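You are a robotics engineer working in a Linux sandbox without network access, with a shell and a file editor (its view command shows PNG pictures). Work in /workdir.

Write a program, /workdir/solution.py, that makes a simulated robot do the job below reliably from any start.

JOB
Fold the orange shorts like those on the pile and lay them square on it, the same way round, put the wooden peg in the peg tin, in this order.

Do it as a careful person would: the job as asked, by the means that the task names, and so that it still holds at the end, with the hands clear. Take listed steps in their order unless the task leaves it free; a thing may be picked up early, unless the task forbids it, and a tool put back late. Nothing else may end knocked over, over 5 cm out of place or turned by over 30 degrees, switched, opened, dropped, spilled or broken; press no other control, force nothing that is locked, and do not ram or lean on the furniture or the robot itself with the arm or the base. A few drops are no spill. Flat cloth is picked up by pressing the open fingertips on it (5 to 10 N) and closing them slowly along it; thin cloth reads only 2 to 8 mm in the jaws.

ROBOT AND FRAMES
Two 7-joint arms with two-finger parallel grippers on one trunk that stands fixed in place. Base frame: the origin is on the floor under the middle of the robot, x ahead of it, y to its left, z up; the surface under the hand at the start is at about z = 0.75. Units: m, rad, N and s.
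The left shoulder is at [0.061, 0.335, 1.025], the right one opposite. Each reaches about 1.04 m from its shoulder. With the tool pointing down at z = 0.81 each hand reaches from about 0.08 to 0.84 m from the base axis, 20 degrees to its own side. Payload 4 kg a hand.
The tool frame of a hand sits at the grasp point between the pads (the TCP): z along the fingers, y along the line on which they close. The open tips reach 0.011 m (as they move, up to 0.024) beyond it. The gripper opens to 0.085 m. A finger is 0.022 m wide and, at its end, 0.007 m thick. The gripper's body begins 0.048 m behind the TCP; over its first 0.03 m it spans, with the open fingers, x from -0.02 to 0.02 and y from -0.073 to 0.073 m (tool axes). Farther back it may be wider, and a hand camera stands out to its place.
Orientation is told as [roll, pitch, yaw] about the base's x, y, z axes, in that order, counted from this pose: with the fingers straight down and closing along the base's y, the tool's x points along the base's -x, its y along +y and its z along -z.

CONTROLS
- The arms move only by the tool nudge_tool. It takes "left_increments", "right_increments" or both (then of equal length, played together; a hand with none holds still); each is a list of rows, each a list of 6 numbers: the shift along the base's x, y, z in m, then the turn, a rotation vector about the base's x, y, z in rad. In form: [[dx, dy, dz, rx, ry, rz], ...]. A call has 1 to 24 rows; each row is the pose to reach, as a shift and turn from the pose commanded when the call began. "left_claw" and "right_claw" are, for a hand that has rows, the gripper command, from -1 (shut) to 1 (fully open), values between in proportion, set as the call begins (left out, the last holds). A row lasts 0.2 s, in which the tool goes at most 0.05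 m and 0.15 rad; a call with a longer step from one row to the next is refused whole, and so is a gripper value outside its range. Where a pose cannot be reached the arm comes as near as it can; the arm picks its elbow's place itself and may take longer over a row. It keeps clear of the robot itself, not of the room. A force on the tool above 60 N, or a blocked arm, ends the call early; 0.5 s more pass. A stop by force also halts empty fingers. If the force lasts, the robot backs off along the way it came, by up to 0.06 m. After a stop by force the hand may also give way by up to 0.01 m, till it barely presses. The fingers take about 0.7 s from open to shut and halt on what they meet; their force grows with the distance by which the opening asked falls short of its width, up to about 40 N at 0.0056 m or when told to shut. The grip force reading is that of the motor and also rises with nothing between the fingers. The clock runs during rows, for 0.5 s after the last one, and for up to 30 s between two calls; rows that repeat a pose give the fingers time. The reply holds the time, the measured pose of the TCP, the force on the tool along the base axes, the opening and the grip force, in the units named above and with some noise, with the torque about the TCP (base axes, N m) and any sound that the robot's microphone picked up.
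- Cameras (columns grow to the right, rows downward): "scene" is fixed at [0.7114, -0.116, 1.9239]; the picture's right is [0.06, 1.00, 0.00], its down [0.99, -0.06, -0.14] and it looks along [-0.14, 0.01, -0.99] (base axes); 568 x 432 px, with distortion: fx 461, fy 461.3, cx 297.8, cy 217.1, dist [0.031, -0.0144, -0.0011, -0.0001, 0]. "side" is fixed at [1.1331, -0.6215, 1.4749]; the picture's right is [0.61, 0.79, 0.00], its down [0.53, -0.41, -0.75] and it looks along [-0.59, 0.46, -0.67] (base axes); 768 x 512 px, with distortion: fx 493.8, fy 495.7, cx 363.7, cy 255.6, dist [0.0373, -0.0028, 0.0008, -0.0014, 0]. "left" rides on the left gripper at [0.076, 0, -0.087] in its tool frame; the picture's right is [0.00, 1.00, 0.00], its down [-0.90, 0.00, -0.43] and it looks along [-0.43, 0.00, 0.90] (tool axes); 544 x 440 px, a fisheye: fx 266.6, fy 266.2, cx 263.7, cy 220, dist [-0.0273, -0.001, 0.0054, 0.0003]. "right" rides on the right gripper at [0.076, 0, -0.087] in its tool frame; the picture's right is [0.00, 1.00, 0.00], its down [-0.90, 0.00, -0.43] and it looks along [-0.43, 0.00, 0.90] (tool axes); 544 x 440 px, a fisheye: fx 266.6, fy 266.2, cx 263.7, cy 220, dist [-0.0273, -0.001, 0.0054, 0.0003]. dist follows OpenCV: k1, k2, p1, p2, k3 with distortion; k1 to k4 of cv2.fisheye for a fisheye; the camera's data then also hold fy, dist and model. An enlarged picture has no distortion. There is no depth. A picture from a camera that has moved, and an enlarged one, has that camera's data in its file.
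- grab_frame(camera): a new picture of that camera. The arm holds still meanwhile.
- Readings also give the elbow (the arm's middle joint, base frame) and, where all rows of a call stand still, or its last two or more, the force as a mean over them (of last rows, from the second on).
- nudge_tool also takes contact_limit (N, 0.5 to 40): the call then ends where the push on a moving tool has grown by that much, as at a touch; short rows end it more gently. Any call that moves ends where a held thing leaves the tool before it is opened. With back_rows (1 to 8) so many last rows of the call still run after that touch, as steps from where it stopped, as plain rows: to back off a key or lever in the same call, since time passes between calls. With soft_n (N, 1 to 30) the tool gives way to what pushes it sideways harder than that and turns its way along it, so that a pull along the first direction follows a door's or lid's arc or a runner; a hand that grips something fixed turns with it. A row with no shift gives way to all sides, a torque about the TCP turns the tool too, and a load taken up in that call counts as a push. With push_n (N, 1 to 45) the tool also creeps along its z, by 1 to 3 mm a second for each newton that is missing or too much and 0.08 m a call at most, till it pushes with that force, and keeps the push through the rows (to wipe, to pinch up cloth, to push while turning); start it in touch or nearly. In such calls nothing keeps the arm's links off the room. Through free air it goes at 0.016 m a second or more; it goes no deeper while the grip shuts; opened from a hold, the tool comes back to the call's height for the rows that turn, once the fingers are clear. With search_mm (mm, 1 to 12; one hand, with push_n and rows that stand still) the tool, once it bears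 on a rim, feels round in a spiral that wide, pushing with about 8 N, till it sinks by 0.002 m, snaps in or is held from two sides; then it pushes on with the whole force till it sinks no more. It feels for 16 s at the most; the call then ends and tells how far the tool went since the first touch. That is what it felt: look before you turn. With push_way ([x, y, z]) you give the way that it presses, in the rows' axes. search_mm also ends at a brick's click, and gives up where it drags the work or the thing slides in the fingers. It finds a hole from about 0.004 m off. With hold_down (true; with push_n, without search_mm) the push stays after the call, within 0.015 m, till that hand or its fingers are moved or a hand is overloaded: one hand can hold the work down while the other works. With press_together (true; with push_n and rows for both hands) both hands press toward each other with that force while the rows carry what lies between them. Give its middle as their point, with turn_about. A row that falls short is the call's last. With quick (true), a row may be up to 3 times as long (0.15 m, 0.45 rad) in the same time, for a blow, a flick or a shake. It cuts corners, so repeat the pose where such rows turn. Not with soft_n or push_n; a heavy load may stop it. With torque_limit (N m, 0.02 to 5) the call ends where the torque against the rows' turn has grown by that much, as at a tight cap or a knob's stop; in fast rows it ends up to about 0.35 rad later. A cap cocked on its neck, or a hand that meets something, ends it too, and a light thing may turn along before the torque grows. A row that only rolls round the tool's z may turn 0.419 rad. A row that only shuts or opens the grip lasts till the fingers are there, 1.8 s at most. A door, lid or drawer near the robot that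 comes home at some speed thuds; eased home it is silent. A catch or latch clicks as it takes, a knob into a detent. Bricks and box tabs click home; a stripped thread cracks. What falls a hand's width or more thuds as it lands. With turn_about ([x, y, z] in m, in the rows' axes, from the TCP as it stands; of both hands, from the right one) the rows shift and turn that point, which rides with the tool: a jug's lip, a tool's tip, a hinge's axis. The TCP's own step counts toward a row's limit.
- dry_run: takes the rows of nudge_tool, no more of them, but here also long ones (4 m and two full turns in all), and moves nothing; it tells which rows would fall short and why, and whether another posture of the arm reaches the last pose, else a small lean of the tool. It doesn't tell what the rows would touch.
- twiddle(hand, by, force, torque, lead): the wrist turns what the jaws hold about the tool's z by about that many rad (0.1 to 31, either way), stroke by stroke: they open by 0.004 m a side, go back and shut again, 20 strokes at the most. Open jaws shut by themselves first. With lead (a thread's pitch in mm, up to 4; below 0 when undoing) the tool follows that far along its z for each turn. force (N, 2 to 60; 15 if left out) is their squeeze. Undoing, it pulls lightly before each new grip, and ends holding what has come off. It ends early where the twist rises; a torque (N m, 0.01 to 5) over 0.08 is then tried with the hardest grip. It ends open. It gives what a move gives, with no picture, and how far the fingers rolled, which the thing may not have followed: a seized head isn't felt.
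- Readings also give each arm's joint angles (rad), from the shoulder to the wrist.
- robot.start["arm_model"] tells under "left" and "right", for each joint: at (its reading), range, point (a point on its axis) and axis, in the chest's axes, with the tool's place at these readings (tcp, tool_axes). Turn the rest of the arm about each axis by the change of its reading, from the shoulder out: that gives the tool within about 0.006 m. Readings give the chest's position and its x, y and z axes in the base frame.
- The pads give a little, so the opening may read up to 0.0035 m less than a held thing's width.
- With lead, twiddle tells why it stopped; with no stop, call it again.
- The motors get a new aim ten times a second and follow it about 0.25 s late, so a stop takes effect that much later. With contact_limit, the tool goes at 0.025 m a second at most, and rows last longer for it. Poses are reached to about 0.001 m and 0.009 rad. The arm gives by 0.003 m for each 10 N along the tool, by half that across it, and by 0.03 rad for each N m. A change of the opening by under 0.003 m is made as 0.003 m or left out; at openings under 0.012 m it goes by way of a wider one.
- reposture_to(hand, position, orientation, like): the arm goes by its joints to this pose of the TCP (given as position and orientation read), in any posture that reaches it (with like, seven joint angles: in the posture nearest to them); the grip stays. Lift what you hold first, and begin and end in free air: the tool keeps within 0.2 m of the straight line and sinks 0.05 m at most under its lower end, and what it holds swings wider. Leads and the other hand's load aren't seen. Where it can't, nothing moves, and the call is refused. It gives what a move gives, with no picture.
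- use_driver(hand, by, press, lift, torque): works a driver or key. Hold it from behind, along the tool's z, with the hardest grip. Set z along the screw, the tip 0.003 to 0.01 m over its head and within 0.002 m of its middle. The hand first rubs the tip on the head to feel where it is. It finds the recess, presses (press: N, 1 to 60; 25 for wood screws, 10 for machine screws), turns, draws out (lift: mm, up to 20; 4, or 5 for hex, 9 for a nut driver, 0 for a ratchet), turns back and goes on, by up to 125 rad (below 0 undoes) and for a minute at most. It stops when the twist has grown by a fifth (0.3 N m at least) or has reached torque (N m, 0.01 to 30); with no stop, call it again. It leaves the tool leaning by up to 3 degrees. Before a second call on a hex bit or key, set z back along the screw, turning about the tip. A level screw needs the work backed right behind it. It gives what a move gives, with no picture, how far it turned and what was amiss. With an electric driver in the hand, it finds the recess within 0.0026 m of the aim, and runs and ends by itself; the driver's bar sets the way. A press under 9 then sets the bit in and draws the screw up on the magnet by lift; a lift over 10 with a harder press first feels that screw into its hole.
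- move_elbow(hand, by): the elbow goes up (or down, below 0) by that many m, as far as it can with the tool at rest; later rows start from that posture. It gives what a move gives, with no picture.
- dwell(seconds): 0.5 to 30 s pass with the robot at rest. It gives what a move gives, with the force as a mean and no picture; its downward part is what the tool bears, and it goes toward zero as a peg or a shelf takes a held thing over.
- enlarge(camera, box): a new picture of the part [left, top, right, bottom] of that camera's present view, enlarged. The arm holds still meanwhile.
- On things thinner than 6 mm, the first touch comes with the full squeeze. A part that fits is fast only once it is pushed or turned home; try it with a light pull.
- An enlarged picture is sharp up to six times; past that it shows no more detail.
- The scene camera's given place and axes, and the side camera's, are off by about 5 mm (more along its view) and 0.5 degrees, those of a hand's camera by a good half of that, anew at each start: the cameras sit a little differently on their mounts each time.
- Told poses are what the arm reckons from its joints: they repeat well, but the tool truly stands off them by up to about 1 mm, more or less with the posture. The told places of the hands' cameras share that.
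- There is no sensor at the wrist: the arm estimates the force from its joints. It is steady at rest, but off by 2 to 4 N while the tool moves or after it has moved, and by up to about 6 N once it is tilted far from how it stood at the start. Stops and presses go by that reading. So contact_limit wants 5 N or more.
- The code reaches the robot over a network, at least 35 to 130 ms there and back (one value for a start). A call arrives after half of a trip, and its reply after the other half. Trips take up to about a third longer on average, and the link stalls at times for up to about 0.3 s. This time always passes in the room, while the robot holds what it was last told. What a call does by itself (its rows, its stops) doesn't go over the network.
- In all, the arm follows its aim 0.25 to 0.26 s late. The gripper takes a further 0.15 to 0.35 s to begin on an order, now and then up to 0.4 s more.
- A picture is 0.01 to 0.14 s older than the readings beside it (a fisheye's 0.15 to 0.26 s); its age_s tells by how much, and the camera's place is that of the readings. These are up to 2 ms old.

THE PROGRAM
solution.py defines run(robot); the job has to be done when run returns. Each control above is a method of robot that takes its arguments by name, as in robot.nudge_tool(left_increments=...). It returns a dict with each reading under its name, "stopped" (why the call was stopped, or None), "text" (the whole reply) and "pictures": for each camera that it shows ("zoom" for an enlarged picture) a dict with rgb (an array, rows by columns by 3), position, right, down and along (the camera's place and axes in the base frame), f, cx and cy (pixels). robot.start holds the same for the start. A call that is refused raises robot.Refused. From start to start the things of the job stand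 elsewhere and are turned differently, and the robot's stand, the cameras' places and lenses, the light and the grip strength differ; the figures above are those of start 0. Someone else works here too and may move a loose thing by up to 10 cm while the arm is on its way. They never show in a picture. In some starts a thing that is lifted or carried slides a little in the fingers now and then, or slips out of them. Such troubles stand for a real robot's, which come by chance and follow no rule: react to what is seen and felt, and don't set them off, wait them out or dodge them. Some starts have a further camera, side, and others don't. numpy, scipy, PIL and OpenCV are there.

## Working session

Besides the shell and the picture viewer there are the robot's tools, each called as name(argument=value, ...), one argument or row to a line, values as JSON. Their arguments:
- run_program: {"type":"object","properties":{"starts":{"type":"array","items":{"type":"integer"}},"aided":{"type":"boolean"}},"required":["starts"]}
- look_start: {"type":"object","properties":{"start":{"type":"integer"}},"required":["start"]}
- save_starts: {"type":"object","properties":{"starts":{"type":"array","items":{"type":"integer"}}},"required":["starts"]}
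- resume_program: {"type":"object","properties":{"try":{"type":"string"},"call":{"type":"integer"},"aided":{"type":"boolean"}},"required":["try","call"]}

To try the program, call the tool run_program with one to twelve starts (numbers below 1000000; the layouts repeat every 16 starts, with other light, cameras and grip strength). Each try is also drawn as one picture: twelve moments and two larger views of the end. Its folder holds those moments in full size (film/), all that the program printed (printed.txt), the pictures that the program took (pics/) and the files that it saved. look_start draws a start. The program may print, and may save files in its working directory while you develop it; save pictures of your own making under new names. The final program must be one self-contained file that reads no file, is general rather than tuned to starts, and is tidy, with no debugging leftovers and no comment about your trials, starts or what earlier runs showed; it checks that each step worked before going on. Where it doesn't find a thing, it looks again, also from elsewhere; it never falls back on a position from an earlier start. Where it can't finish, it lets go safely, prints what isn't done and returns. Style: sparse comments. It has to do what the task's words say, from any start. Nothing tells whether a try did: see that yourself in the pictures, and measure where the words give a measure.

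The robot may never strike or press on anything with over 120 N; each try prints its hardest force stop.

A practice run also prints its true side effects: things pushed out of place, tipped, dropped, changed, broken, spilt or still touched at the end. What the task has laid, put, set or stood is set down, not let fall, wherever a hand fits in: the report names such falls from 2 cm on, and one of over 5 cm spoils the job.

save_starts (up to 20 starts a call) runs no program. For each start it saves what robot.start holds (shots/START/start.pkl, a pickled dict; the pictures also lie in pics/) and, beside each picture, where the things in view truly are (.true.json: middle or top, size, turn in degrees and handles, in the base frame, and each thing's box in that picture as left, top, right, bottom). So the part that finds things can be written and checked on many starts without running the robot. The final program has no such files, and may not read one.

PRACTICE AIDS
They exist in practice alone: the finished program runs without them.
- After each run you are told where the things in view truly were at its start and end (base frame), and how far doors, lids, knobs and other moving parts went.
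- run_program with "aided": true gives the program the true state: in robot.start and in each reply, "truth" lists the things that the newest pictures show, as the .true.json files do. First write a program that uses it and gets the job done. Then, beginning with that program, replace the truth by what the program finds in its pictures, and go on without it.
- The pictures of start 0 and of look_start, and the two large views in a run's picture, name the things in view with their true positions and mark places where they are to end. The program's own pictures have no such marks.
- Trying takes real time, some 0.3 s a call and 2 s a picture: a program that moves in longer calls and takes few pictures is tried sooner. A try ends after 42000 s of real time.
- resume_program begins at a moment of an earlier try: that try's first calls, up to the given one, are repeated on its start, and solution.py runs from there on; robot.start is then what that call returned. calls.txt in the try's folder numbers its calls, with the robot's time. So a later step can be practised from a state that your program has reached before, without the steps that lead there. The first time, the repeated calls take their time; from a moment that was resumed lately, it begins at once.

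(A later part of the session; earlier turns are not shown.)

run_program(
  starts=[0,1,2,3,4,5,6,7,8,9,10,11],
  aided=true,
)

```text
start 0: the program ran to its end; ended at 320 s after 158 calls; force stops 0; side effects: none; picture: runs/012_start0/film.png
truly, at the start (base frame, m): orange walking shorts middle [0.82, -0.479, 0.778], its own corners (two of the hem, then the upper outer ends) [[0.859, -0.497, 0.751], [0.842, -0.406, 0.751], [0.854, -0.391, 0.794], [0.89, -0.514, 0.76]], the middle of its top edge [0.82, -0.395, 0.801], 22% lying open; wooden peg middle [0.573, 0.29, 0.755], turned 28.0 degrees; peg tin top [0.43, 0.338, 0.754], turned 90.0 degrees; folded shorts middle [0.483, -0.472, 0.774], turned -93.0 degrees; folded shorts middle [0.463, -0.481, 0.758], turned -95.0 degrees; peg tin middle [0.43, 0.338, 0.765], turned 90.0 degrees
truly, at the end (base frame, m): orange walking shorts middle [0.496, -0.44, 0.794], its own corners (two of the hem, then the upper outer ends) [[0.5, -0.602, 0.793], [0.636, -0.473, 0.762], [0.575, -0.478, 0.822], [0.669, -0.464, 0.782]], the middle of its top edge [0.582, -0.323, 0.802], 32% lying open; wooden peg middle [0.435, 0.335, 0.759], turned 88.0 degrees; peg tin top [0.43, 0.338, 0.754], turned 90.0 degrees; peg tin middle [0.43, 0.338, 0.765], turned 90.0 degrees; folded shorts middle [0.483, -0.472, 0.774], turned -93.0 degrees; folded shorts middle [0.463, -0.481, 0.758], turned -95.0 degrees

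start 1: the program ran to its end; ended at 404 s after 187 calls; force stops 0; side effects: none; picture: runs/012_start1/film.png
truly, at the start (base frame, m): orange walking shorts middle [0.473, 0.053, 0.782], its own corners (two of the hem, then the upper outer ends) [[0.418, 0.074, 0.751], [0.435, -0.055, 0.751], [0.553, -0.067, 0.752], [0.569, 0.084, 0.753]], the middle of its top edge [0.498, -0.024, 0.752], 18% lying open; wooden peg middle [0.506, 0.394, 0.755], turned 15.0 degrees; peg tin top [0.344, 0.449, 0.754], turned -73.0 degrees; peg tin middle [0.344, 0.449, 0.765], turned -73.0 degrees
truly, at the end (base frame, m): orange walking shorts middle [0.805, -0.129, 0.769], its own corners (two of the hem, then the upper outer ends) [[0.758, -0.49, 0.761], [0.856, 0.097, 0.757], [0.869, 0.099, 0.764], [0.765, -0.163, 0.753]], the middle of its top edge [0.815, -0.08, 0.751], 35% lying open; wooden peg middle [0.339, 0.453, 0.759], turned 106.0 degrees; peg tin top [0.344, 0.449, 0.754], turned -73.0 degrees; peg tin middle [0.344, 0.449, 0.765], turned -73.0 degrees; folded shorts middle [0.492, -0.346, 0.774], turned -70.0 degrees; folded shorts middle [0.473, -0.352, 0.758], turned -73.0 degrees
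not done: the shorts would not lie flat

start 2: the program ran to its end; ended at 383 s after 186 calls; force stops 0; side effects: none; picture: runs/012_start2/film.png
truly, at the start (base frame, m): orange walking shorts middle [0.754, -0.431, 0.778], its own corners (two of the hem, then the upper outer ends) [[0.79, -0.455, 0.751], [0.785, -0.362, 0.751], [0.8, -0.349, 0.794], [0.818, -0.476, 0.76]], the middle of its top edge [0.766, -0.349, 0.801], 22% lying open; wooden peg middle [0.521, 0.345, 0.755], turned -44.0 degrees; peg tin top [0.323, 0.295, 0.754], turned -57.0 degrees; folded shorts middle [0.422, -0.451, 0.774], turned -89.0 degrees; peg tin middle [0.323, 0.295, 0.765], turned -57.0 degrees; folded shorts middle [0.404, -0.466, 0.758], turned -91.0 degrees
truly, at the end (base frame, m): orange walking shorts middle [0.52, -0.042, 0.763], its own corners (two of the hem, then the upper outer ends) [[0.323, 0.21, 0.755], [0.82, -0.208, 0.773], [0.345, -0.225, 0.751], [0.53, -0.066, 0.751]], the middle of its top edge [0.469, -0.15, 0.752], 59% lying open; wooden peg middle [0.323, 0.297, 0.759], turned -57.0 degrees; peg tin top [0.323, 0.295, 0.754], turned -57.0 degrees; peg tin middle [0.323, 0.295, 0.765], turned -57.0 degrees; folded shorts middle [0.422, -0.451, 0.774], turned -89.0 degrees; folded shorts middle [0.404, -0.466, 0.758], turned -91.0 degrees
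not done: the shorts would not lie flat

start 3: the program crashed; ended at 402 s after 191 calls; force stops 0; side effects: none; picture: runs/012_start3/film.png
truly, at the start (base frame, m): orange walking shorts middle [0.755, -0.339, 0.778], its own corners (two of the hem, then the upper outer ends) [[0.794, -0.356, 0.751], [0.775, -0.265, 0.751], [0.787, -0.25, 0.794], [0.825, -0.373, 0.76]], the middle of its top edge [0.753, -0.255, 0.801], 22% lying open; wooden peg middle [0.512, 0.465, 0.755], turned -6.0 degrees; peg tin top [0.322, 0.396, 0.754], turned -94.0 degrees; folded shorts middle [0.424, -0.332, 0.774], turned -90.0 degrees; folded shorts middle [0.404, -0.345, 0.758], turned -93.0 degrees; peg tin middle [0.322, 0.396, 0.765], turned -94.0 degrees
truly, at the end (base frame, m): orange walking shorts middle [0.761, 0.054, 0.759], its own corners (two of the hem, then the upper outer ends) [[0.885, 0.398, 0.767], [0.839, -0.177, 0.79], [0.641, -0.172, 0.757], [0.544, 0.167, 0.764]], the middle of its top edge [0.57, 0.001, 0.752], 61% lying open; wooden peg middle [0.415, 0.427, 0.755], turned 42.0 degrees; peg tin top [0.322, 0.396, 0.754], turned -94.0 degrees; peg tin middle [0.322, 0.396, 0.765], turned -94.0 degrees; folded shorts middle [0.424, -0.332, 0.774], turned -90.0 degrees; folded shorts middle [0.404, -0.345, 0.758], turned -93.0 degrees
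not done: the shorts would not lie flat
Traceback (most recent call last):
  File "solution.py", line 1051, in run
    job.put_peg()
    ~~~~~~~~~~~^^
  File "solution.py", line 1035, in put_peg
    rig.go({"left": [raised(grip, 0.08), raised(drop, 0.075), raised(drop, 0.015)]}, speed=0.03)
    ~~~~~~^^^^^^^^^^^^^^^^^^^^^^^^^^^^^^^^^^^^^^^^^^^^^^^^^^^^^^^^^^^^^^^^^^^^^^^^^^^^^^^^^^^^^^
  File "solution.py", line 531, in go
    return self.play({h: path + [now[h]] * rest for h, path in paths.items()}, gaps, **options)
           ~~~~~~~~~^^^^^^^^^^^^^^^^^^^^^^^^^^^^^^^^^^^^^^^^^^^^^^^^^^^^^^^^^^^^^^^^^^^^^^^^^^^
  File "solution.py", line 509, in play
    raise Trouble(self.last["stopped"])
<run_path>.Trouble: stopped in row 11 (left hand): the held thing left the tool; the commanded pose is now the measured one

start 4: the program ran to its end; ended at 364 s after 169 calls; force stops 0; side effects: none; picture: runs/012_start4/film.png
truly, at the start (base frame, m): orange walking shorts middle [0.537, 0.026, 0.782], its own corners (two of the hem, then the upper outer ends) [[0.592, 0.006, 0.751], [0.575, 0.135, 0.751], [0.457, 0.147, 0.752], [0.441, -0.004, 0.753]], the middle of its top edge [0.512, 0.103, 0.752], 18% lying open; wooden peg middle [0.572, 0.423, 0.755], turned -163.0 degrees; peg tin top [0.39, 0.439, 0.754], turned -64.0 degrees; peg tin middle [0.39, 0.439, 0.765], turned -64.0 degrees
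truly, at the end (base frame, m): orange walking shorts middle [0.808, 0.088, 0.764], its own corners (two of the hem, then the upper outer ends) [[0.764, 0.446, 0.751], [0.652, -0.1, 0.751], [0.8, -0.147, 0.758], [0.753, 0.155, 0.759]], the middle of its top edge [0.812, -0.015, 0.751], 46% lying open; wooden peg middle [0.39, 0.443, 0.759], turned 118.0 degrees; peg tin top [0.39, 0.439, 0.754], turned -64.0 degrees; peg tin middle [0.39, 0.439, 0.765], turned -64.0 degrees
not done: the shorts would not lie flat

start 5: the program ran to its end; ended at 257 s after 127 calls; force stops 0; side effects: none; picture: runs/012_start5/film.png
truly, at the start (base frame, m): orange walking shorts middle [0.757, -0.33, 0.778], its own corners (two of the hem, then the upper outer ends) [[0.79, -0.357, 0.751], [0.794, -0.264, 0.751], [0.81, -0.252, 0.794], [0.816, -0.381, 0.76]], the middle of its top edge [0.776, -0.249, 0.801], 22% lying open; wooden peg middle [0.541, 0.503, 0.755], turned -130.0 degrees; peg tin top [0.299, 0.424, 0.754], turned -113.0 degrees; peg tin middle [0.299, 0.424, 0.765], turned -113.0 degrees; folded shorts middle [0.428, -0.333, 0.774], turned -91.0 degrees; folded shorts middle [0.409, -0.345, 0.758], turned -94.0 degrees
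truly, at the end (base frame, m): orange walking shorts middle [0.453, -0.297, 0.795], its own corners (two of the hem, then the upper outer ends) [[0.58, -0.221, 0.777], [0.367, -0.481, 0.776], [0.643, -0.315, 0.764], [0.576, -0.219, 0.792]], the middle of its top edge [0.59, -0.278, 0.757], 40% lying open; wooden peg middle [0.304, 0.425, 0.759], turned -115.0 degrees; peg tin top [0.299, 0.424, 0.754], turned -113.0 degrees; peg tin middle [0.299, 0.424, 0.765], turned -113.0 degrees; folded shorts middle [0.428, -0.333, 0.774], turned -91.0 degrees; folded shorts middle [0.409, -0.345, 0.758], turned -94.0 degrees

start 6: the program ran to its end; ended at 384 s after 171 calls; force stops 0; side effects: none; picture: runs/012_start6/film.png
truly, at the start (base frame, m): orange walking shorts middle [0.537, -0.124, 0.782], its own corners (two of the hem, then the upper outer ends) [[0.592, -0.144, 0.751], [0.575, -0.015, 0.751], [0.457, -0.003, 0.752], [0.441, -0.154, 0.753]], the middle of its top edge [0.512, -0.047, 0.752], 18% lying open; wooden peg middle [0.587, 0.269, 0.755], turned -84.0 degrees; peg tin top [0.45, 0.227, 0.754], turned -80.0 degrees; peg tin middle [0.45, 0.227, 0.765], turned -80.0 degrees
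truly, at the end (base frame, m): orange walking shorts middle [0.819, -0.082, 0.764], its own corners (two of the hem, then the upper outer ends) [[0.666, 0.108, 0.754], [0.805, -0.402, 0.751], [0.799, -0.139, 0.751], [0.756, 0.152, 0.754]], the middle of its top edge [0.836, -0.01, 0.751], 43% lying open; wooden peg middle [0.455, 0.229, 0.759], turned -78.0 degrees; peg tin top [0.45, 0.227, 0.754], turned -80.0 degrees; peg tin middle [0.45, 0.227, 0.765], turned -80.0 degrees; folded shorts middle [0.535, -0.498, 0.774], turned -71.0 degrees; folded shorts middle [0.517, -0.504, 0.758], turned -74.0 degrees
not done: the shorts would not lie flat

start 7: the program ran to its end; ended at 354 s after 169 calls; force stops 0; side effects: none; picture: runs/012_start7/film.png
truly, at the start (base frame, m): orange walking shorts middle [0.523, 0.103, 0.782], its own corners (two of the hem, then the upper outer ends) [[0.468, 0.124, 0.751], [0.485, -0.005, 0.751], [0.603, -0.017, 0.752], [0.619, 0.134, 0.753]], the middle of its top edge [0.548, 0.026, 0.752], 18% lying open; wooden peg middle [0.578, 0.468, 0.755], turned 113.0 degrees; peg tin top [0.415, 0.381, 0.754], turned -104.0 degrees; peg tin middle [0.415, 0.381, 0.765], turned -104.0 degrees
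truly, at the end (base frame, m): orange walking shorts middle [0.825, -0.068, 0.767], its own corners (two of the hem, then the upper outer ends) [[0.821, -0.423, 0.754], [0.868, 0.146, 0.751], [0.708, 0.049, 0.753], [0.727, -0.12, 0.759]], the middle of its top edge [0.794, 0.033, 0.774], 41% lying open; wooden peg middle [0.416, 0.374, 0.759], turned -106.0 degrees; peg tin top [0.415, 0.381, 0.754], turned -104.0 degrees; peg tin middle [0.415, 0.381, 0.765], turned -104.0 degrees
not done: the shorts would not lie flat

start 8: the program ran to its end; ended at 317 s after 149 calls; force stops 0; side effects: none; picture: runs/012_start8/film.png
truly, at the start (base frame, m): orange walking shorts middle [0.473, -0.047, 0.782], its own corners (two of the hem, then the upper outer ends) [[0.418, -0.026, 0.751], [0.435, -0.155, 0.751], [0.553, -0.167, 0.752], [0.569, -0.016, 0.753]], the middle of its top edge [0.498, -0.124, 0.752], 18% lying open; wooden peg middle [0.449, 0.346, 0.755], turned -137.0 degrees; peg tin top [0.337, 0.234, 0.754], turned -95.0 degrees; peg tin middle [0.337, 0.234, 0.765], turned -95.0 degrees
truly, at the end (base frame, m): orange walking shorts middle [0.585, -0.342, 0.792], its own corners (two of the hem, then the upper outer ends) [[0.672, -0.26, 0.788], [0.619, -0.554, 0.761], [0.79, -0.329, 0.757], [0.7, -0.267, 0.779]], the middle of its top edge [0.667, -0.315, 0.763], 41% lying open; wooden peg middle [0.338, 0.226, 0.759], turned 86.0 degrees; peg tin top [0.337, 0.234, 0.754], turned -95.0 degrees; peg tin middle [0.337, 0.234, 0.765], turned -95.0 degrees; folded shorts middle [0.527, -0.39, 0.774], turned -87.0 degrees; folded shorts middle [0.51, -0.403, 0.758], turned -89.0 degrees

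start 9: the program ran to its end; ended at 390 s after 189 calls; force stops 0; side effects: none; picture: runs/012_start9/film.png
truly, at the start (base frame, m): orange walking shorts middle [0.473, 0.003, 0.782], its own corners (two of the hem, then the upper outer ends) [[0.418, 0.024, 0.751], [0.435, -0.105, 0.751], [0.553, -0.117, 0.752], [0.569, 0.034, 0.753]], the middle of its top edge [0.498, -0.074, 0.752], 18% lying open; wooden peg middle [0.519, 0.359, 0.755], turned 131.0 degrees; peg tin top [0.301, 0.343, 0.754], turned -91.0 degrees; peg tin middle [0.301, 0.343, 0.765], turned -91.0 degrees
truly, at the end (base frame, m): orange walking shorts middle [0.778, -0.217, 0.774], its own corners (two of the hem, then the upper outer ends) [[0.752, -0.084, 0.766], [0.756, -0.406, 0.751], [0.88, -0.224, 0.754], [0.657, -0.03, 0.751]], the middle of its top edge [0.832, -0.08, 0.764], 31% lying open; wooden peg middle [0.3, 0.355, 0.759], turned -91.0 degrees; peg tin top [0.301, 0.344, 0.754], turned -91.0 degrees; peg tin middle [0.301, 0.344, 0.765], turned -91.0 degrees; folded shorts middle [0.507, -0.411, 0.774], turned -77.0 degrees; folded shorts middle [0.493, -0.42, 0.758], turned -79.0 degrees
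not done: the shorts would not lie flat

start 10: the program ran to its end; ended at 362 s after 174 calls; force stops 0; side effects: none; picture: runs/012_start10/film.png
truly, at the start (base frame, m): orange walking shorts middle [0.487, -0.123, 0.782], its own corners (two of the hem, then the upper outer ends) [[0.542, -0.144, 0.751], [0.525, -0.015, 0.751], [0.407, -0.003, 0.752], [0.391, -0.154, 0.753]], the middle of its top edge [0.462, -0.046, 0.752], 18% lying open; wooden peg middle [0.48, 0.279, 0.755], turned 61.0 degrees; peg tin top [0.346, 0.193, 0.754], turned -119.0 degrees; peg tin middle [0.346, 0.193, 0.765], turned -119.0 degrees; folded shorts middle [0.471, -0.492, 0.774], turned -106.0 degrees
truly, at the end (base frame, m): orange walking shorts middle [0.723, -0.125, 0.761], its own corners (two of the hem, then the upper outer ends) [[0.847, -0.41, 0.752], [0.873, 0.186, 0.757], [0.548, -0.026, 0.751], [0.538, -0.287, 0.751]], the middle of its top edge [0.548, -0.155, 0.752], 63% lying open; wooden peg middle [0.344, 0.192, 0.759], turned 62.0 degrees; peg tin top [0.346, 0.193, 0.754], turned -119.0 degrees; peg tin middle [0.346, 0.193, 0.765], turned -119.0 degrees; folded shorts middle [0.471, -0.492, 0.774], turned -106.0 degrees; folded shorts middle [0.459, -0.488, 0.758], turned -109.0 degrees
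not done: the shorts would not lie flat

start 11: the program ran to its end; ended at 400 s after 188 calls; force stops 0; side effects: none; picture: runs/012_start11/film.png
truly, at the start (base frame, m): orange walking shorts middle [0.764, -0.509, 0.778], its own corners (two of the hem, then the upper outer ends) [[0.802, -0.53, 0.751], [0.791, -0.438, 0.751], [0.805, -0.424, 0.794], [0.831, -0.55, 0.76]], the middle of its top edge [0.771, -0.426, 0.801], 22% lying open; wooden peg middle [0.521, 0.243, 0.755], turned -81.0 degrees; peg tin top [0.362, 0.274, 0.754], turned 89.0 degrees; folded shorts middle [0.432, -0.52, 0.774], turned -86.0 degrees; folded shorts middle [0.414, -0.533, 0.758], turned -89.0 degrees; peg tin middle [0.362, 0.274, 0.765], turned 89.0 degrees
truly, at the end (base frame, m): orange walking shorts middle [0.754, -0.098, 0.769], its own corners (two of the hem, then the upper outer ends) [[0.847, 0.112, 0.751], [0.749, -0.458, 0.753], [0.712, -0.124, 0.756], [0.705, 0.113, 0.752]], the middle of its top edge [0.608, 0.025, 0.769], 45% lying open; wooden peg middle [0.359, 0.275, 0.759], turned -90.0 degrees; peg tin top [0.362, 0.273, 0.754], turned 89.0 degrees; peg tin middle [0.362, 0.273, 0.765], turned 89.0 degrees; folded shorts middle [0.432, -0.52, 0.774], turned -86.0 degrees; folded shorts middle [0.414, -0.533, 0.758], turned -89.0 degrees
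not done: the shorts would not lie flat
```

```bash
cd /workdir; python3 dev/looks.py 220 6 1 12 012_start0 012_start1 012_start2 012_start3; cp /tmp/s.png /tmp/s1.png;  python3 dev/looks.py 220 6 1 12 012_start4 012_start5 012_start6 012_start7; cp /tmp/s.png /tmp/s2.png; python3 dev/looks.py 220 6 1 12 012_start8 012_start9 012_start10 012_start11; cp /tmp/s.png /tmp/s3.png; grep -h "TROUBLE" runs/012_*/log.txt | cut -c1-70 | sed 's/row [0-9]*/row/' | sort | uniq -c
```

```text
     36 TROUBLE a hand fell short
      2 TROUBLE stopped in row (left hand): the held thing left the tool; th
      1 TROUBLE stopped in row (right hand): the held thing left the tool; 
      1 TROUBLE stopped in row (right hand): the held thing left the tool; t
      2 TROUBLE the cloth is out of reach
      1 TROUBLE the fingers shut on nothing
```

View /tmp/s1.png

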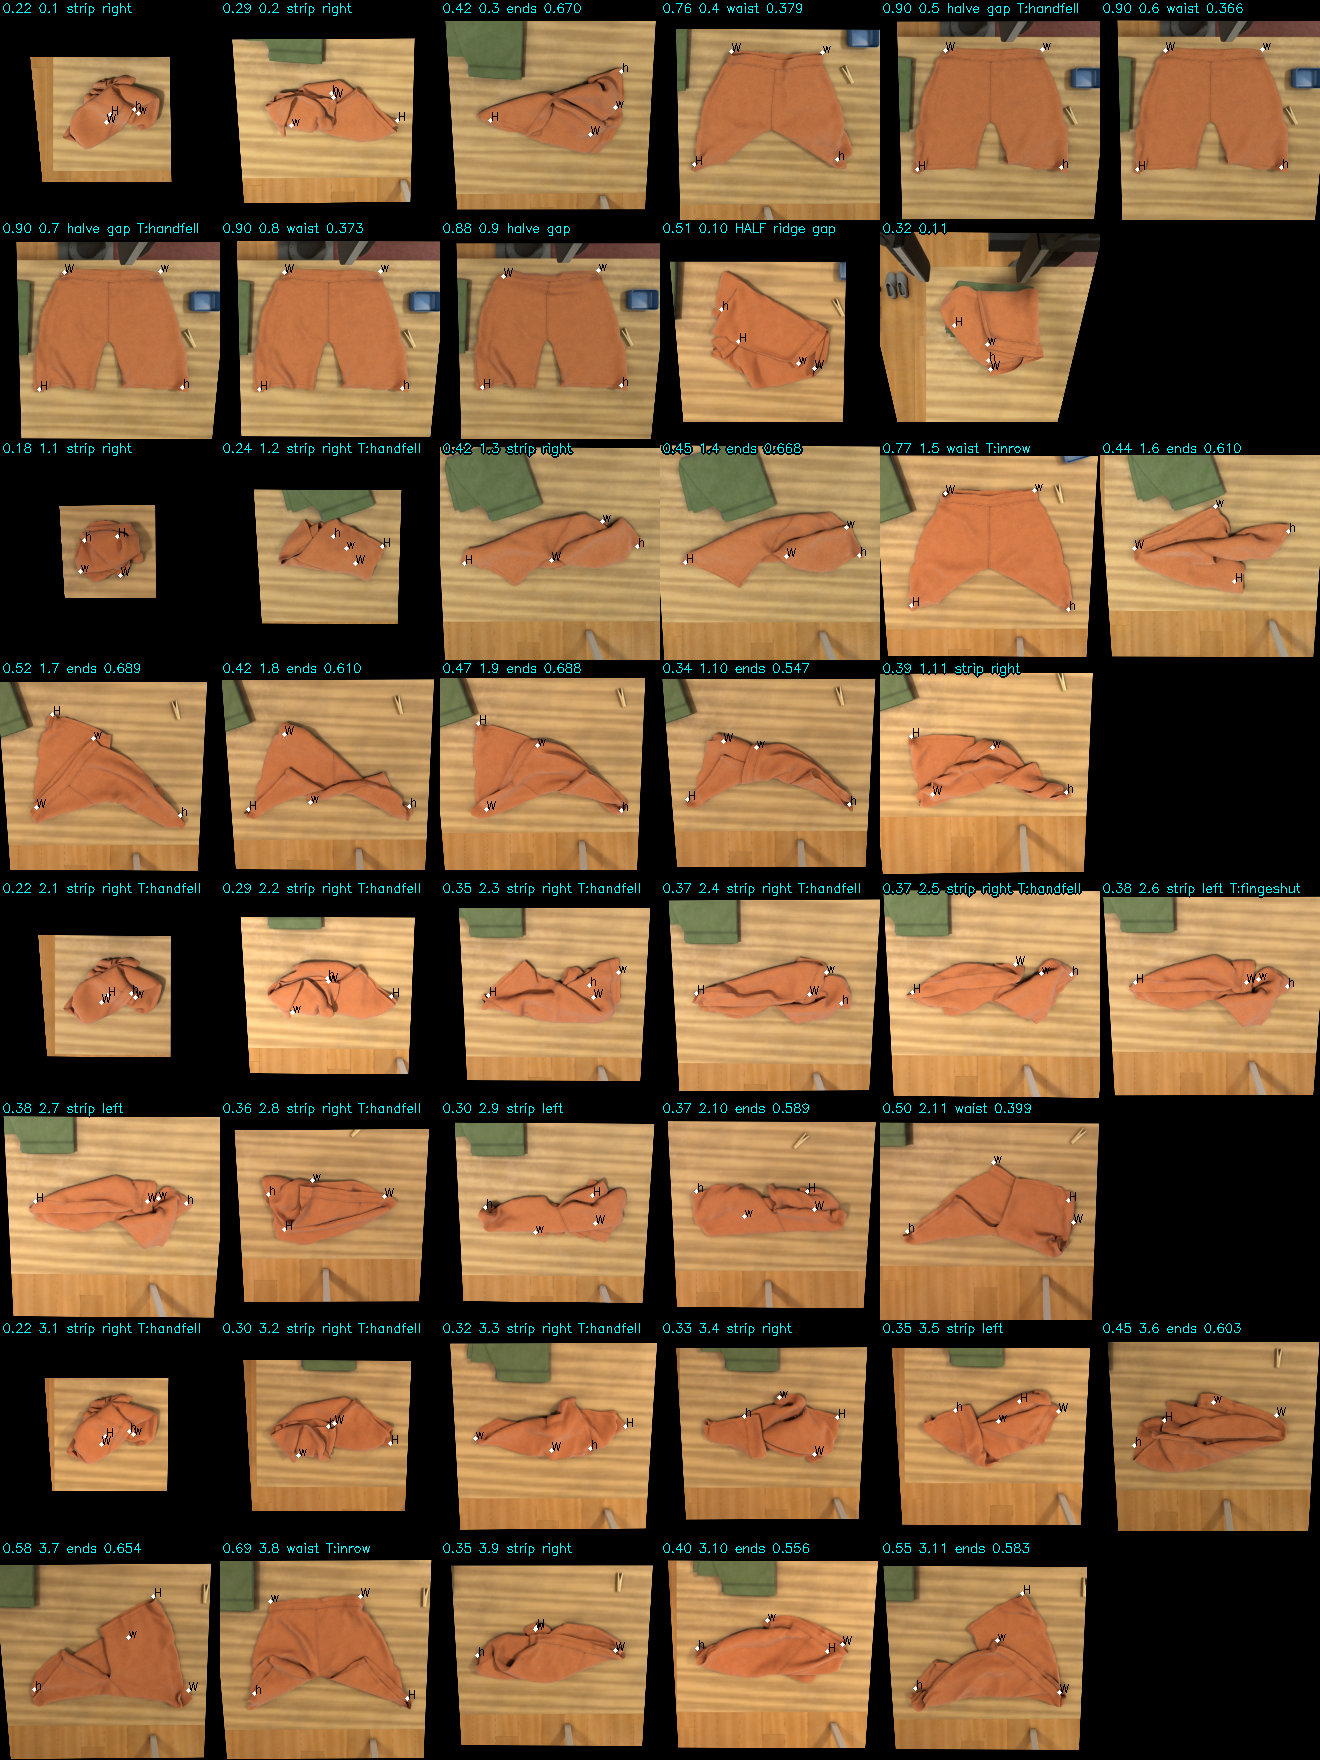

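View /tmp/s2.png

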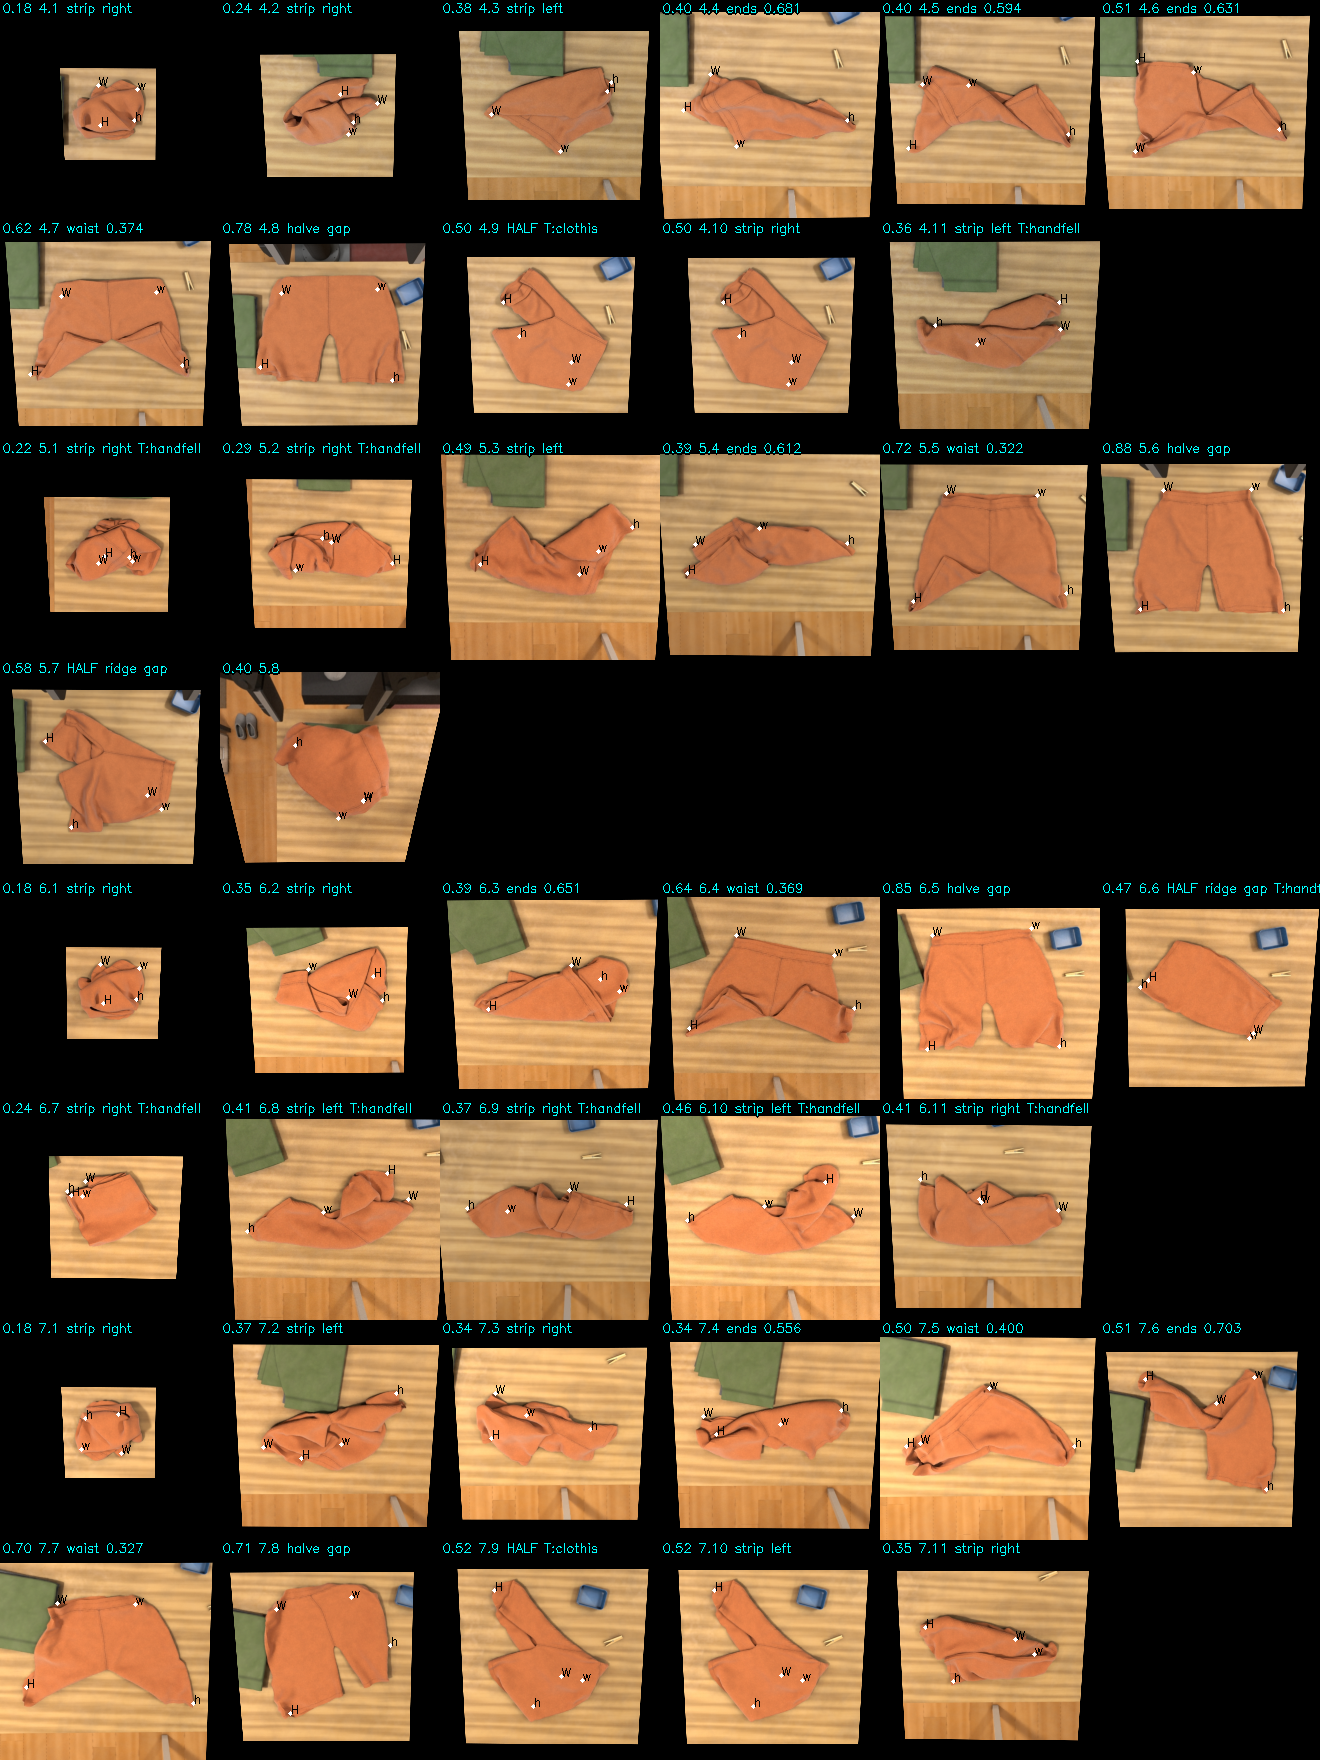

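View /tmp/s3.png

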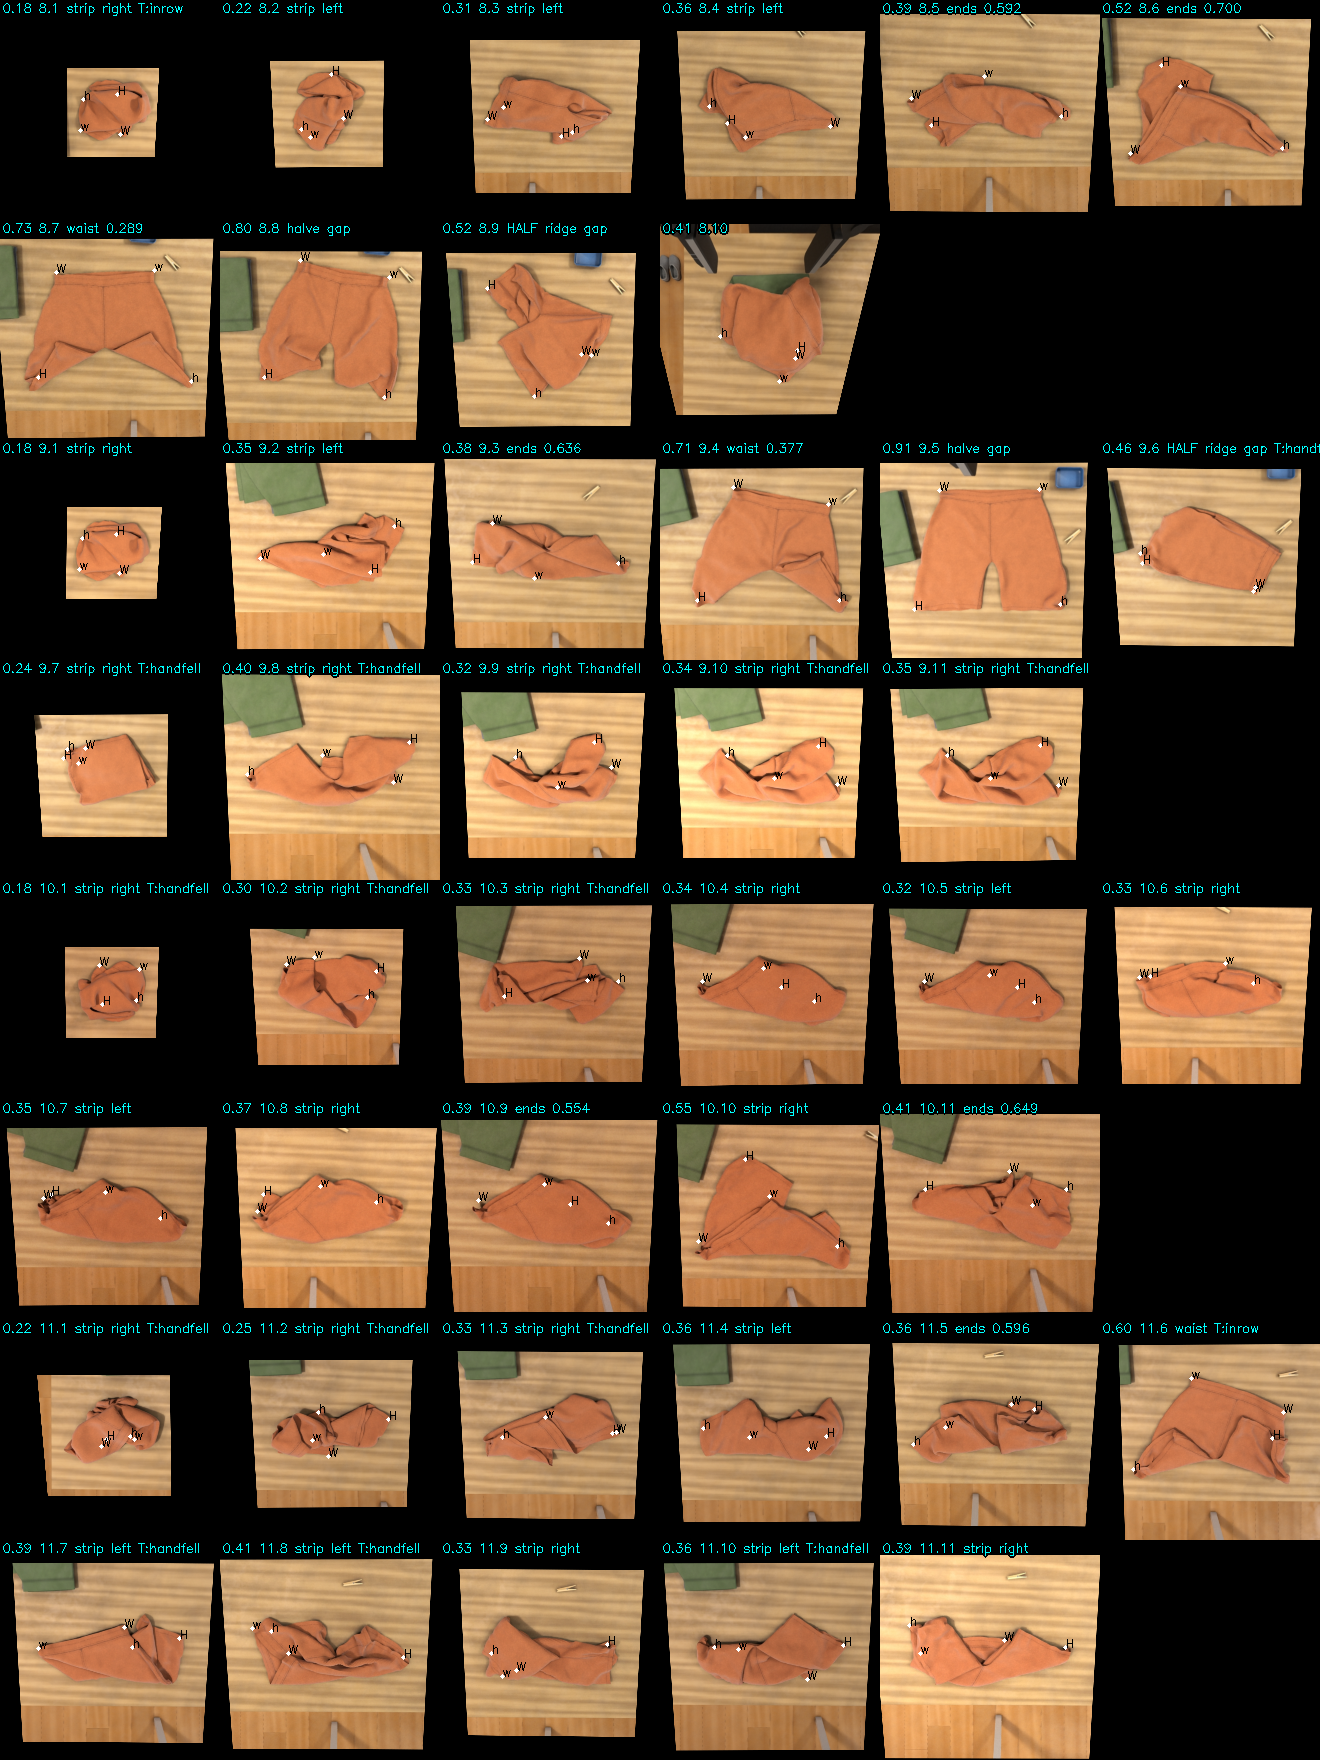

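```bash
cd /workdir; grep -B3 -h "fell short" runs/012_start{2,6,9,0}/log.txt | cut -c1-330 | head -90
```

```text
  n13  74s t36.1 l 0.381 0.499 1.150 w85.1 F2 r 0.680 -0.109 1.240 w5.1 F2
  n13  66s t39.3 l 0.380 0.499 1.150 w85.1 F2 r 0.680 0.141 1.500 w5.1 F3
  n22  114s t45.0 l 0.380 0.499 1.150 w85.1 F2 r 0.776 -0.425 0.853 w5.1 F2 right hand out of reach, approached as far as the arm can: row 21 (row 21: joint 1 at its end (1 is at the shoulder); short by 0.032 m and 0.017 rad)
TROUBLE a hand fell short
--
  n2 p 61s t65.6 l 0.380 0.500 1.150 w85.1 F3 r 0.839 -0.047 0.779 w3.2 F6
  n20  90s t70.5 l 0.380 0.500 1.150 w85.1 F3 r 0.678 0.142 1.496 w2.9 F3
  n22  99s t76.0 l 0.380 0.500 1.150 w85.1 F2 r 0.776 -0.415 0.863 w2.9 F1 right hand out of reach, approached as far as the arm can: row 20 (row 20: joint 1 at its end (1 is at the shoulder); short by 0.003 m and 0.0 rad)
TROUBLE a hand fell short
--
  n2 p 35s t96.7 l 0.380 0.499 1.149 w84.8 F2 r 0.811 -0.420 0.777 w3.5 F5
  n24  90s t102.1 l 0.380 0.499 1.149 w84.8 F2 r 0.680 0.141 1.497 w3.2 F2
  n22  96s t107.4 l 0.380 0.499 1.149 w84.8 F2 r 0.776 -0.415 0.864 w3.2 F2 right hand out of reach, approached as far as the arm can: row 20 (row 20: joint 1 at its end (1 is at the shoulder); short by 0.004 m and 0.0 rad)
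TROUBLE a hand fell short
--
  n13  40s t135.4 l 0.380 0.500 1.150 w85.1 F1 r 0.735 -0.180 1.217 w4.5 F3
  n14  37s t138.8 l 0.380 0.500 1.150 w85.1 F1 r 0.680 0.140 1.499 w4.0 F2
  n22  84s t144.6 l 0.380 0.500 1.150 w85.1 F1 r 0.776 -0.420 0.860 w4.0 F2 right hand out of reach, approached as far as the arm can: row 21 (row 21: joint 1 at its end (1 is at the shoulder); short by 0.041 m and 0.017 rad)
TROUBLE a hand fell short
--
  n2 p 70s t169.9 l 0.380 0.500 1.150 w85.1 F3 r 0.794 -0.419 0.778 w6.1 F6
  n24  62s t176.1 l 0.380 0.500 1.150 w85.1 F3 r 0.679 0.139 1.495 w2.9 F3
  n22  61s t181.1 l 0.380 0.500 1.150 w85.1 F2 r 0.776 -0.416 0.865 w2.9 F2 right hand out of reach, approached as far as the arm can: row 20 (row 20: joint 1 at its end (1 is at the shoulder); short by 0.004 m and 0.0 rad)
TROUBLE a hand fell short
--
  n2 p 65s t246.9 l 0.381 0.500 1.150 w85.1 F3 r 0.725 0.019 0.779 w5.6 F7
  n19  102s t251.3 l 0.381 0.500 1.150 w85.1 F2 r 0.679 0.138 1.497 w5.1 F4
  n22  131s t256.7 l 0.381 0.500 1.150 w85.1 F2 r 0.777 -0.414 0.864 w4.5 F0 right hand out of reach, approached as far as the arm can: row 20 (row 20: joint 1 at its end (1 is at the shoulder); short by 0.005 m and 0.0 rad)
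TROUBLE a hand fell short
--
HELD {'left': 0.0072, 'right': 0.0072}
  n10  82s t208.6 l 0.574 0.065 1.096 w6.4 F4 r 0.705 -0.120 1.095 w6.8 F3
  n10  73s t211.3 l 0.609 -0.175 1.093 w6.4 F1 r 0.704 -0.364 1.092 w6.8 F2 right hand out of reach, approached as far as the arm can: row 6 (row 6: joint 1, 6 at its end (1 is at the shoulder); short by 0.011 m and 0.0 rad)
TROUBLE a hand fell short
--
  n2 p 80s t234.6 l 0.380 0.499 1.151 w85.2 F1 r 0.751 -0.251 0.779 w4.0 F6
  n22  59s t239.6 l 0.380 0.499 1.151 w85.2 F2 r 0.679 0.139 1.494 w3.6 F4
  n22  72s t245.2 l 0.380 0.499 1.151 w85.2 F1 r 0.805 -0.407 0.873 w3.6 F1 right hand out of reach, approached as far as the arm can: row 20 (row 20: joint 1 at its end (1 is at the shoulder); short by 0.016 m and 0.017 rad)
TROUBLE a hand fell short
--
  n2 p 39s t262.0 l 0.692 0.082 0.779 w2.4 F6 r 0.380 -0.499 1.150 w85.2 F1
  n20  44s t266.6 l 0.678 -0.140 1.496 w2.4 F4 r 0.380 -0.499 1.150 w85.2 F1
  n22  63s t272.1 l 0.805 0.402 0.877 w2.4 F1 r 0.380 -0.499 1.150 w85.2 F1 left hand out of reach, approached as far as the arm can: row 20 (row 20: joint 1 at its end (1 is at the shoulder); short by 0.022 m and 0.017 rad)
TROUBLE a hand fell short
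--
  n2 p 44s t289.4 l 0.380 0.500 1.150 w85.2 F2 r 0.793 -0.173 0.777 w4.4 F6
  n21  74s t294.2 l 0.380 0.500 1.150 w85.2 F2 r 0.678 0.138 1.494 w4.4 F3
  n22  54s t299.7 l 0.380 0.500 1.150 w85.2 F2 r 0.805 -0.404 0.875 w4.0 F2 right hand out of reach, approached as far as the arm can: row 20 (row 20: joint 1 at its end (1 is at the shoulder); short by 0.019 m and 0.017 rad)
TROUBLE a hand fell short
--
  n2 p 75s t319.1 l 0.803 0.169 0.778 w6.8 F6 r 0.379 -0.499 1.150 w85.2 F2
  n21  57s t323.9 l 0.680 -0.139 1.494 w6.0 F3 r 0.380 -0.499 1.150 w85.2 F1
  n22  73s t329.2 l 0.805 0.408 0.872 w6.0 F2 r 0.379 -0.499 1.150 w85.2 F1 left hand out of reach, approached as far as the arm can: row 20 (row 20: joint 1 at its end (1 is at the shoulder); short by 0.015 m and 0.017 rad)
TROUBLE a hand fell short
--
  n2 p 42s t346.0 l 0.381 0.500 1.151 w85.2 F2 r 0.715 -0.050 0.777 w2.8 F6
  n20  62s t350.6 l 0.381 0.500 1.151 w85.2 F2 r 0.679 0.139 1.494 w2.8 F4
  n22  56s t355.9 l 0.381 0.500 1.151 w85.2 F1 r 0.805 -0.407 0.872 w2.4 F1 right hand out of reach, approached as far as the arm can: row 20 (row 20: joint 1 at its end (1 is at the shoulder); short by 0.015 m and 0.017 rad)
TROUBLE a hand fell short
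--
HELD {'left': 0.0084, 'right': 0.0064}
  n10  80s t197.6 l 0.532 0.149 1.095 w8.1 F2 r 0.666 -0.033 1.093 w6.1 F2 stops so far: 1
  n10  84s t200.8 l 0.615 -0.216 1.092 w7.5 F3 r 0.672 -0.389 1.092 w6.1 F3 right hand out of reach, approached as far as the arm can: row 9 (row 9: joint 1, 6 at its end (1 is at the shoulder); short by 0.042 m and 0.052 rad) stops so far: 1
TROUBLE a hand fell short
--
  n2 p 42s t220.2 l 0.380 0.500 1.150 w85.3 F2 r 0.706 -0.086 0.779 w7.5 F7 stops so far: 1
  n20  54s t225.0 l 0.381 0.500 1.150 w85.3 F2 r 0.679 0.139 1.496 w3.5 F5 stops so far: 1
  n22  65s t230.8 l 0.381 0.500 1.150 w85.3 F1 r 0.779 -0.409 0.869 w3.5 F2 right hand out of reach, approached as far as the arm can: row 20 (row 20: joint 1 at its end (1 is at the shoulder); short by 0.012 m and 0.017 rad) stops so far: 1
TROUBLE a hand fell short
--
  n2 p 81s t253.3 l 0.380 0.501 1.150 w85.3 F2 r 0.707 -0.252 0.777 w4.1 F6 stops so far: 1
  n22  52s t258.2 l 0.381 0.501 1.150 w85.3 F2 r 0.678 0.141 1.497 w3.5 F5 stops so far: 1
  n22  62s t264.0 l 0.381 0.501 1.150 w85.3 F3 r 0.779 -0.412 0.867 w3.5 F2 right hand out of reach, approached as far as the arm can: row 20 (row 20: joint 1 at its end (1 is at the shoulder); short by 0.008 m and 0.017 rad) stops so far: 1
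TROUBLE a hand fell short
--
  n2 p 44s t284.9 l 0.380 0.500 1.150 w84.7 F1 r 0.745 -0.382 0.777 w4.1 F6 stops so far: 1
  n23  88s t290.1 l 0.380 0.500 1.150 w84.7 F2 r 0.680 0.138 1.495 w4.1 F6 stops so far: 1
  n22  89s t295.9 l 0.380 0.500 1.150 w84.7 F2 r 0.778 -0.411 0.868 w4.1 F1 right hand out of reach, approached as far as the arm can: row 20 (row 20: joint 1 at its end (1 is at the shoulder); short by 0.008 m and 0.017 rad) stops so far: 1
TROUBLE a hand fell short
--
  n2 p 66s t317.5 l 0.380 0.500 1.150 w85.3 F2 r 0.752 -0.375 0.779 w4.3 F8 stops so far: 1
  n23  60s t322.7 l 0.380 0.500 1.150 w85.3 F2 r 0.679 0.140 1.496 w4.1 F5 stops so far: 1
  n22  77s t328.5 l 0.380 0.500 1.150 w85.3 F2 r 0.779 -0.413 0.867 w4.1 F2 right hand out of reach, approached as far as the arm can: row 20 (row 20: joint 1 at its end (1 is at the shoulder); short by 0.008 m and 0.017 rad) stops so far: 1
TROUBLE a hand fell short
--
  n2 p 107s t350.7 l 0.379 0.501 1.150 w85.3 F2 r 0.757 -0.398 0.778 w7.2 F6 stops so far: 1
  n23  70s t355.9 l 0.379 0.501 1.150 w85.3 F2 r 0.678 0.138 1.495 w4.9 F7 stops so far: 1
  n22  81s t361.6 l 0.379 0.501 1.150 w85.3 F2 r 0.779 -0.410 0.869 w4.9 F0 right hand out of reach, approached as far as the arm can: row 20 (row 20: joint 1 at its end (1 is at the shoulder); short by 0.011 m and 0.017 rad) stops so far: 1
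TROUBLE a hand fell short
--
```

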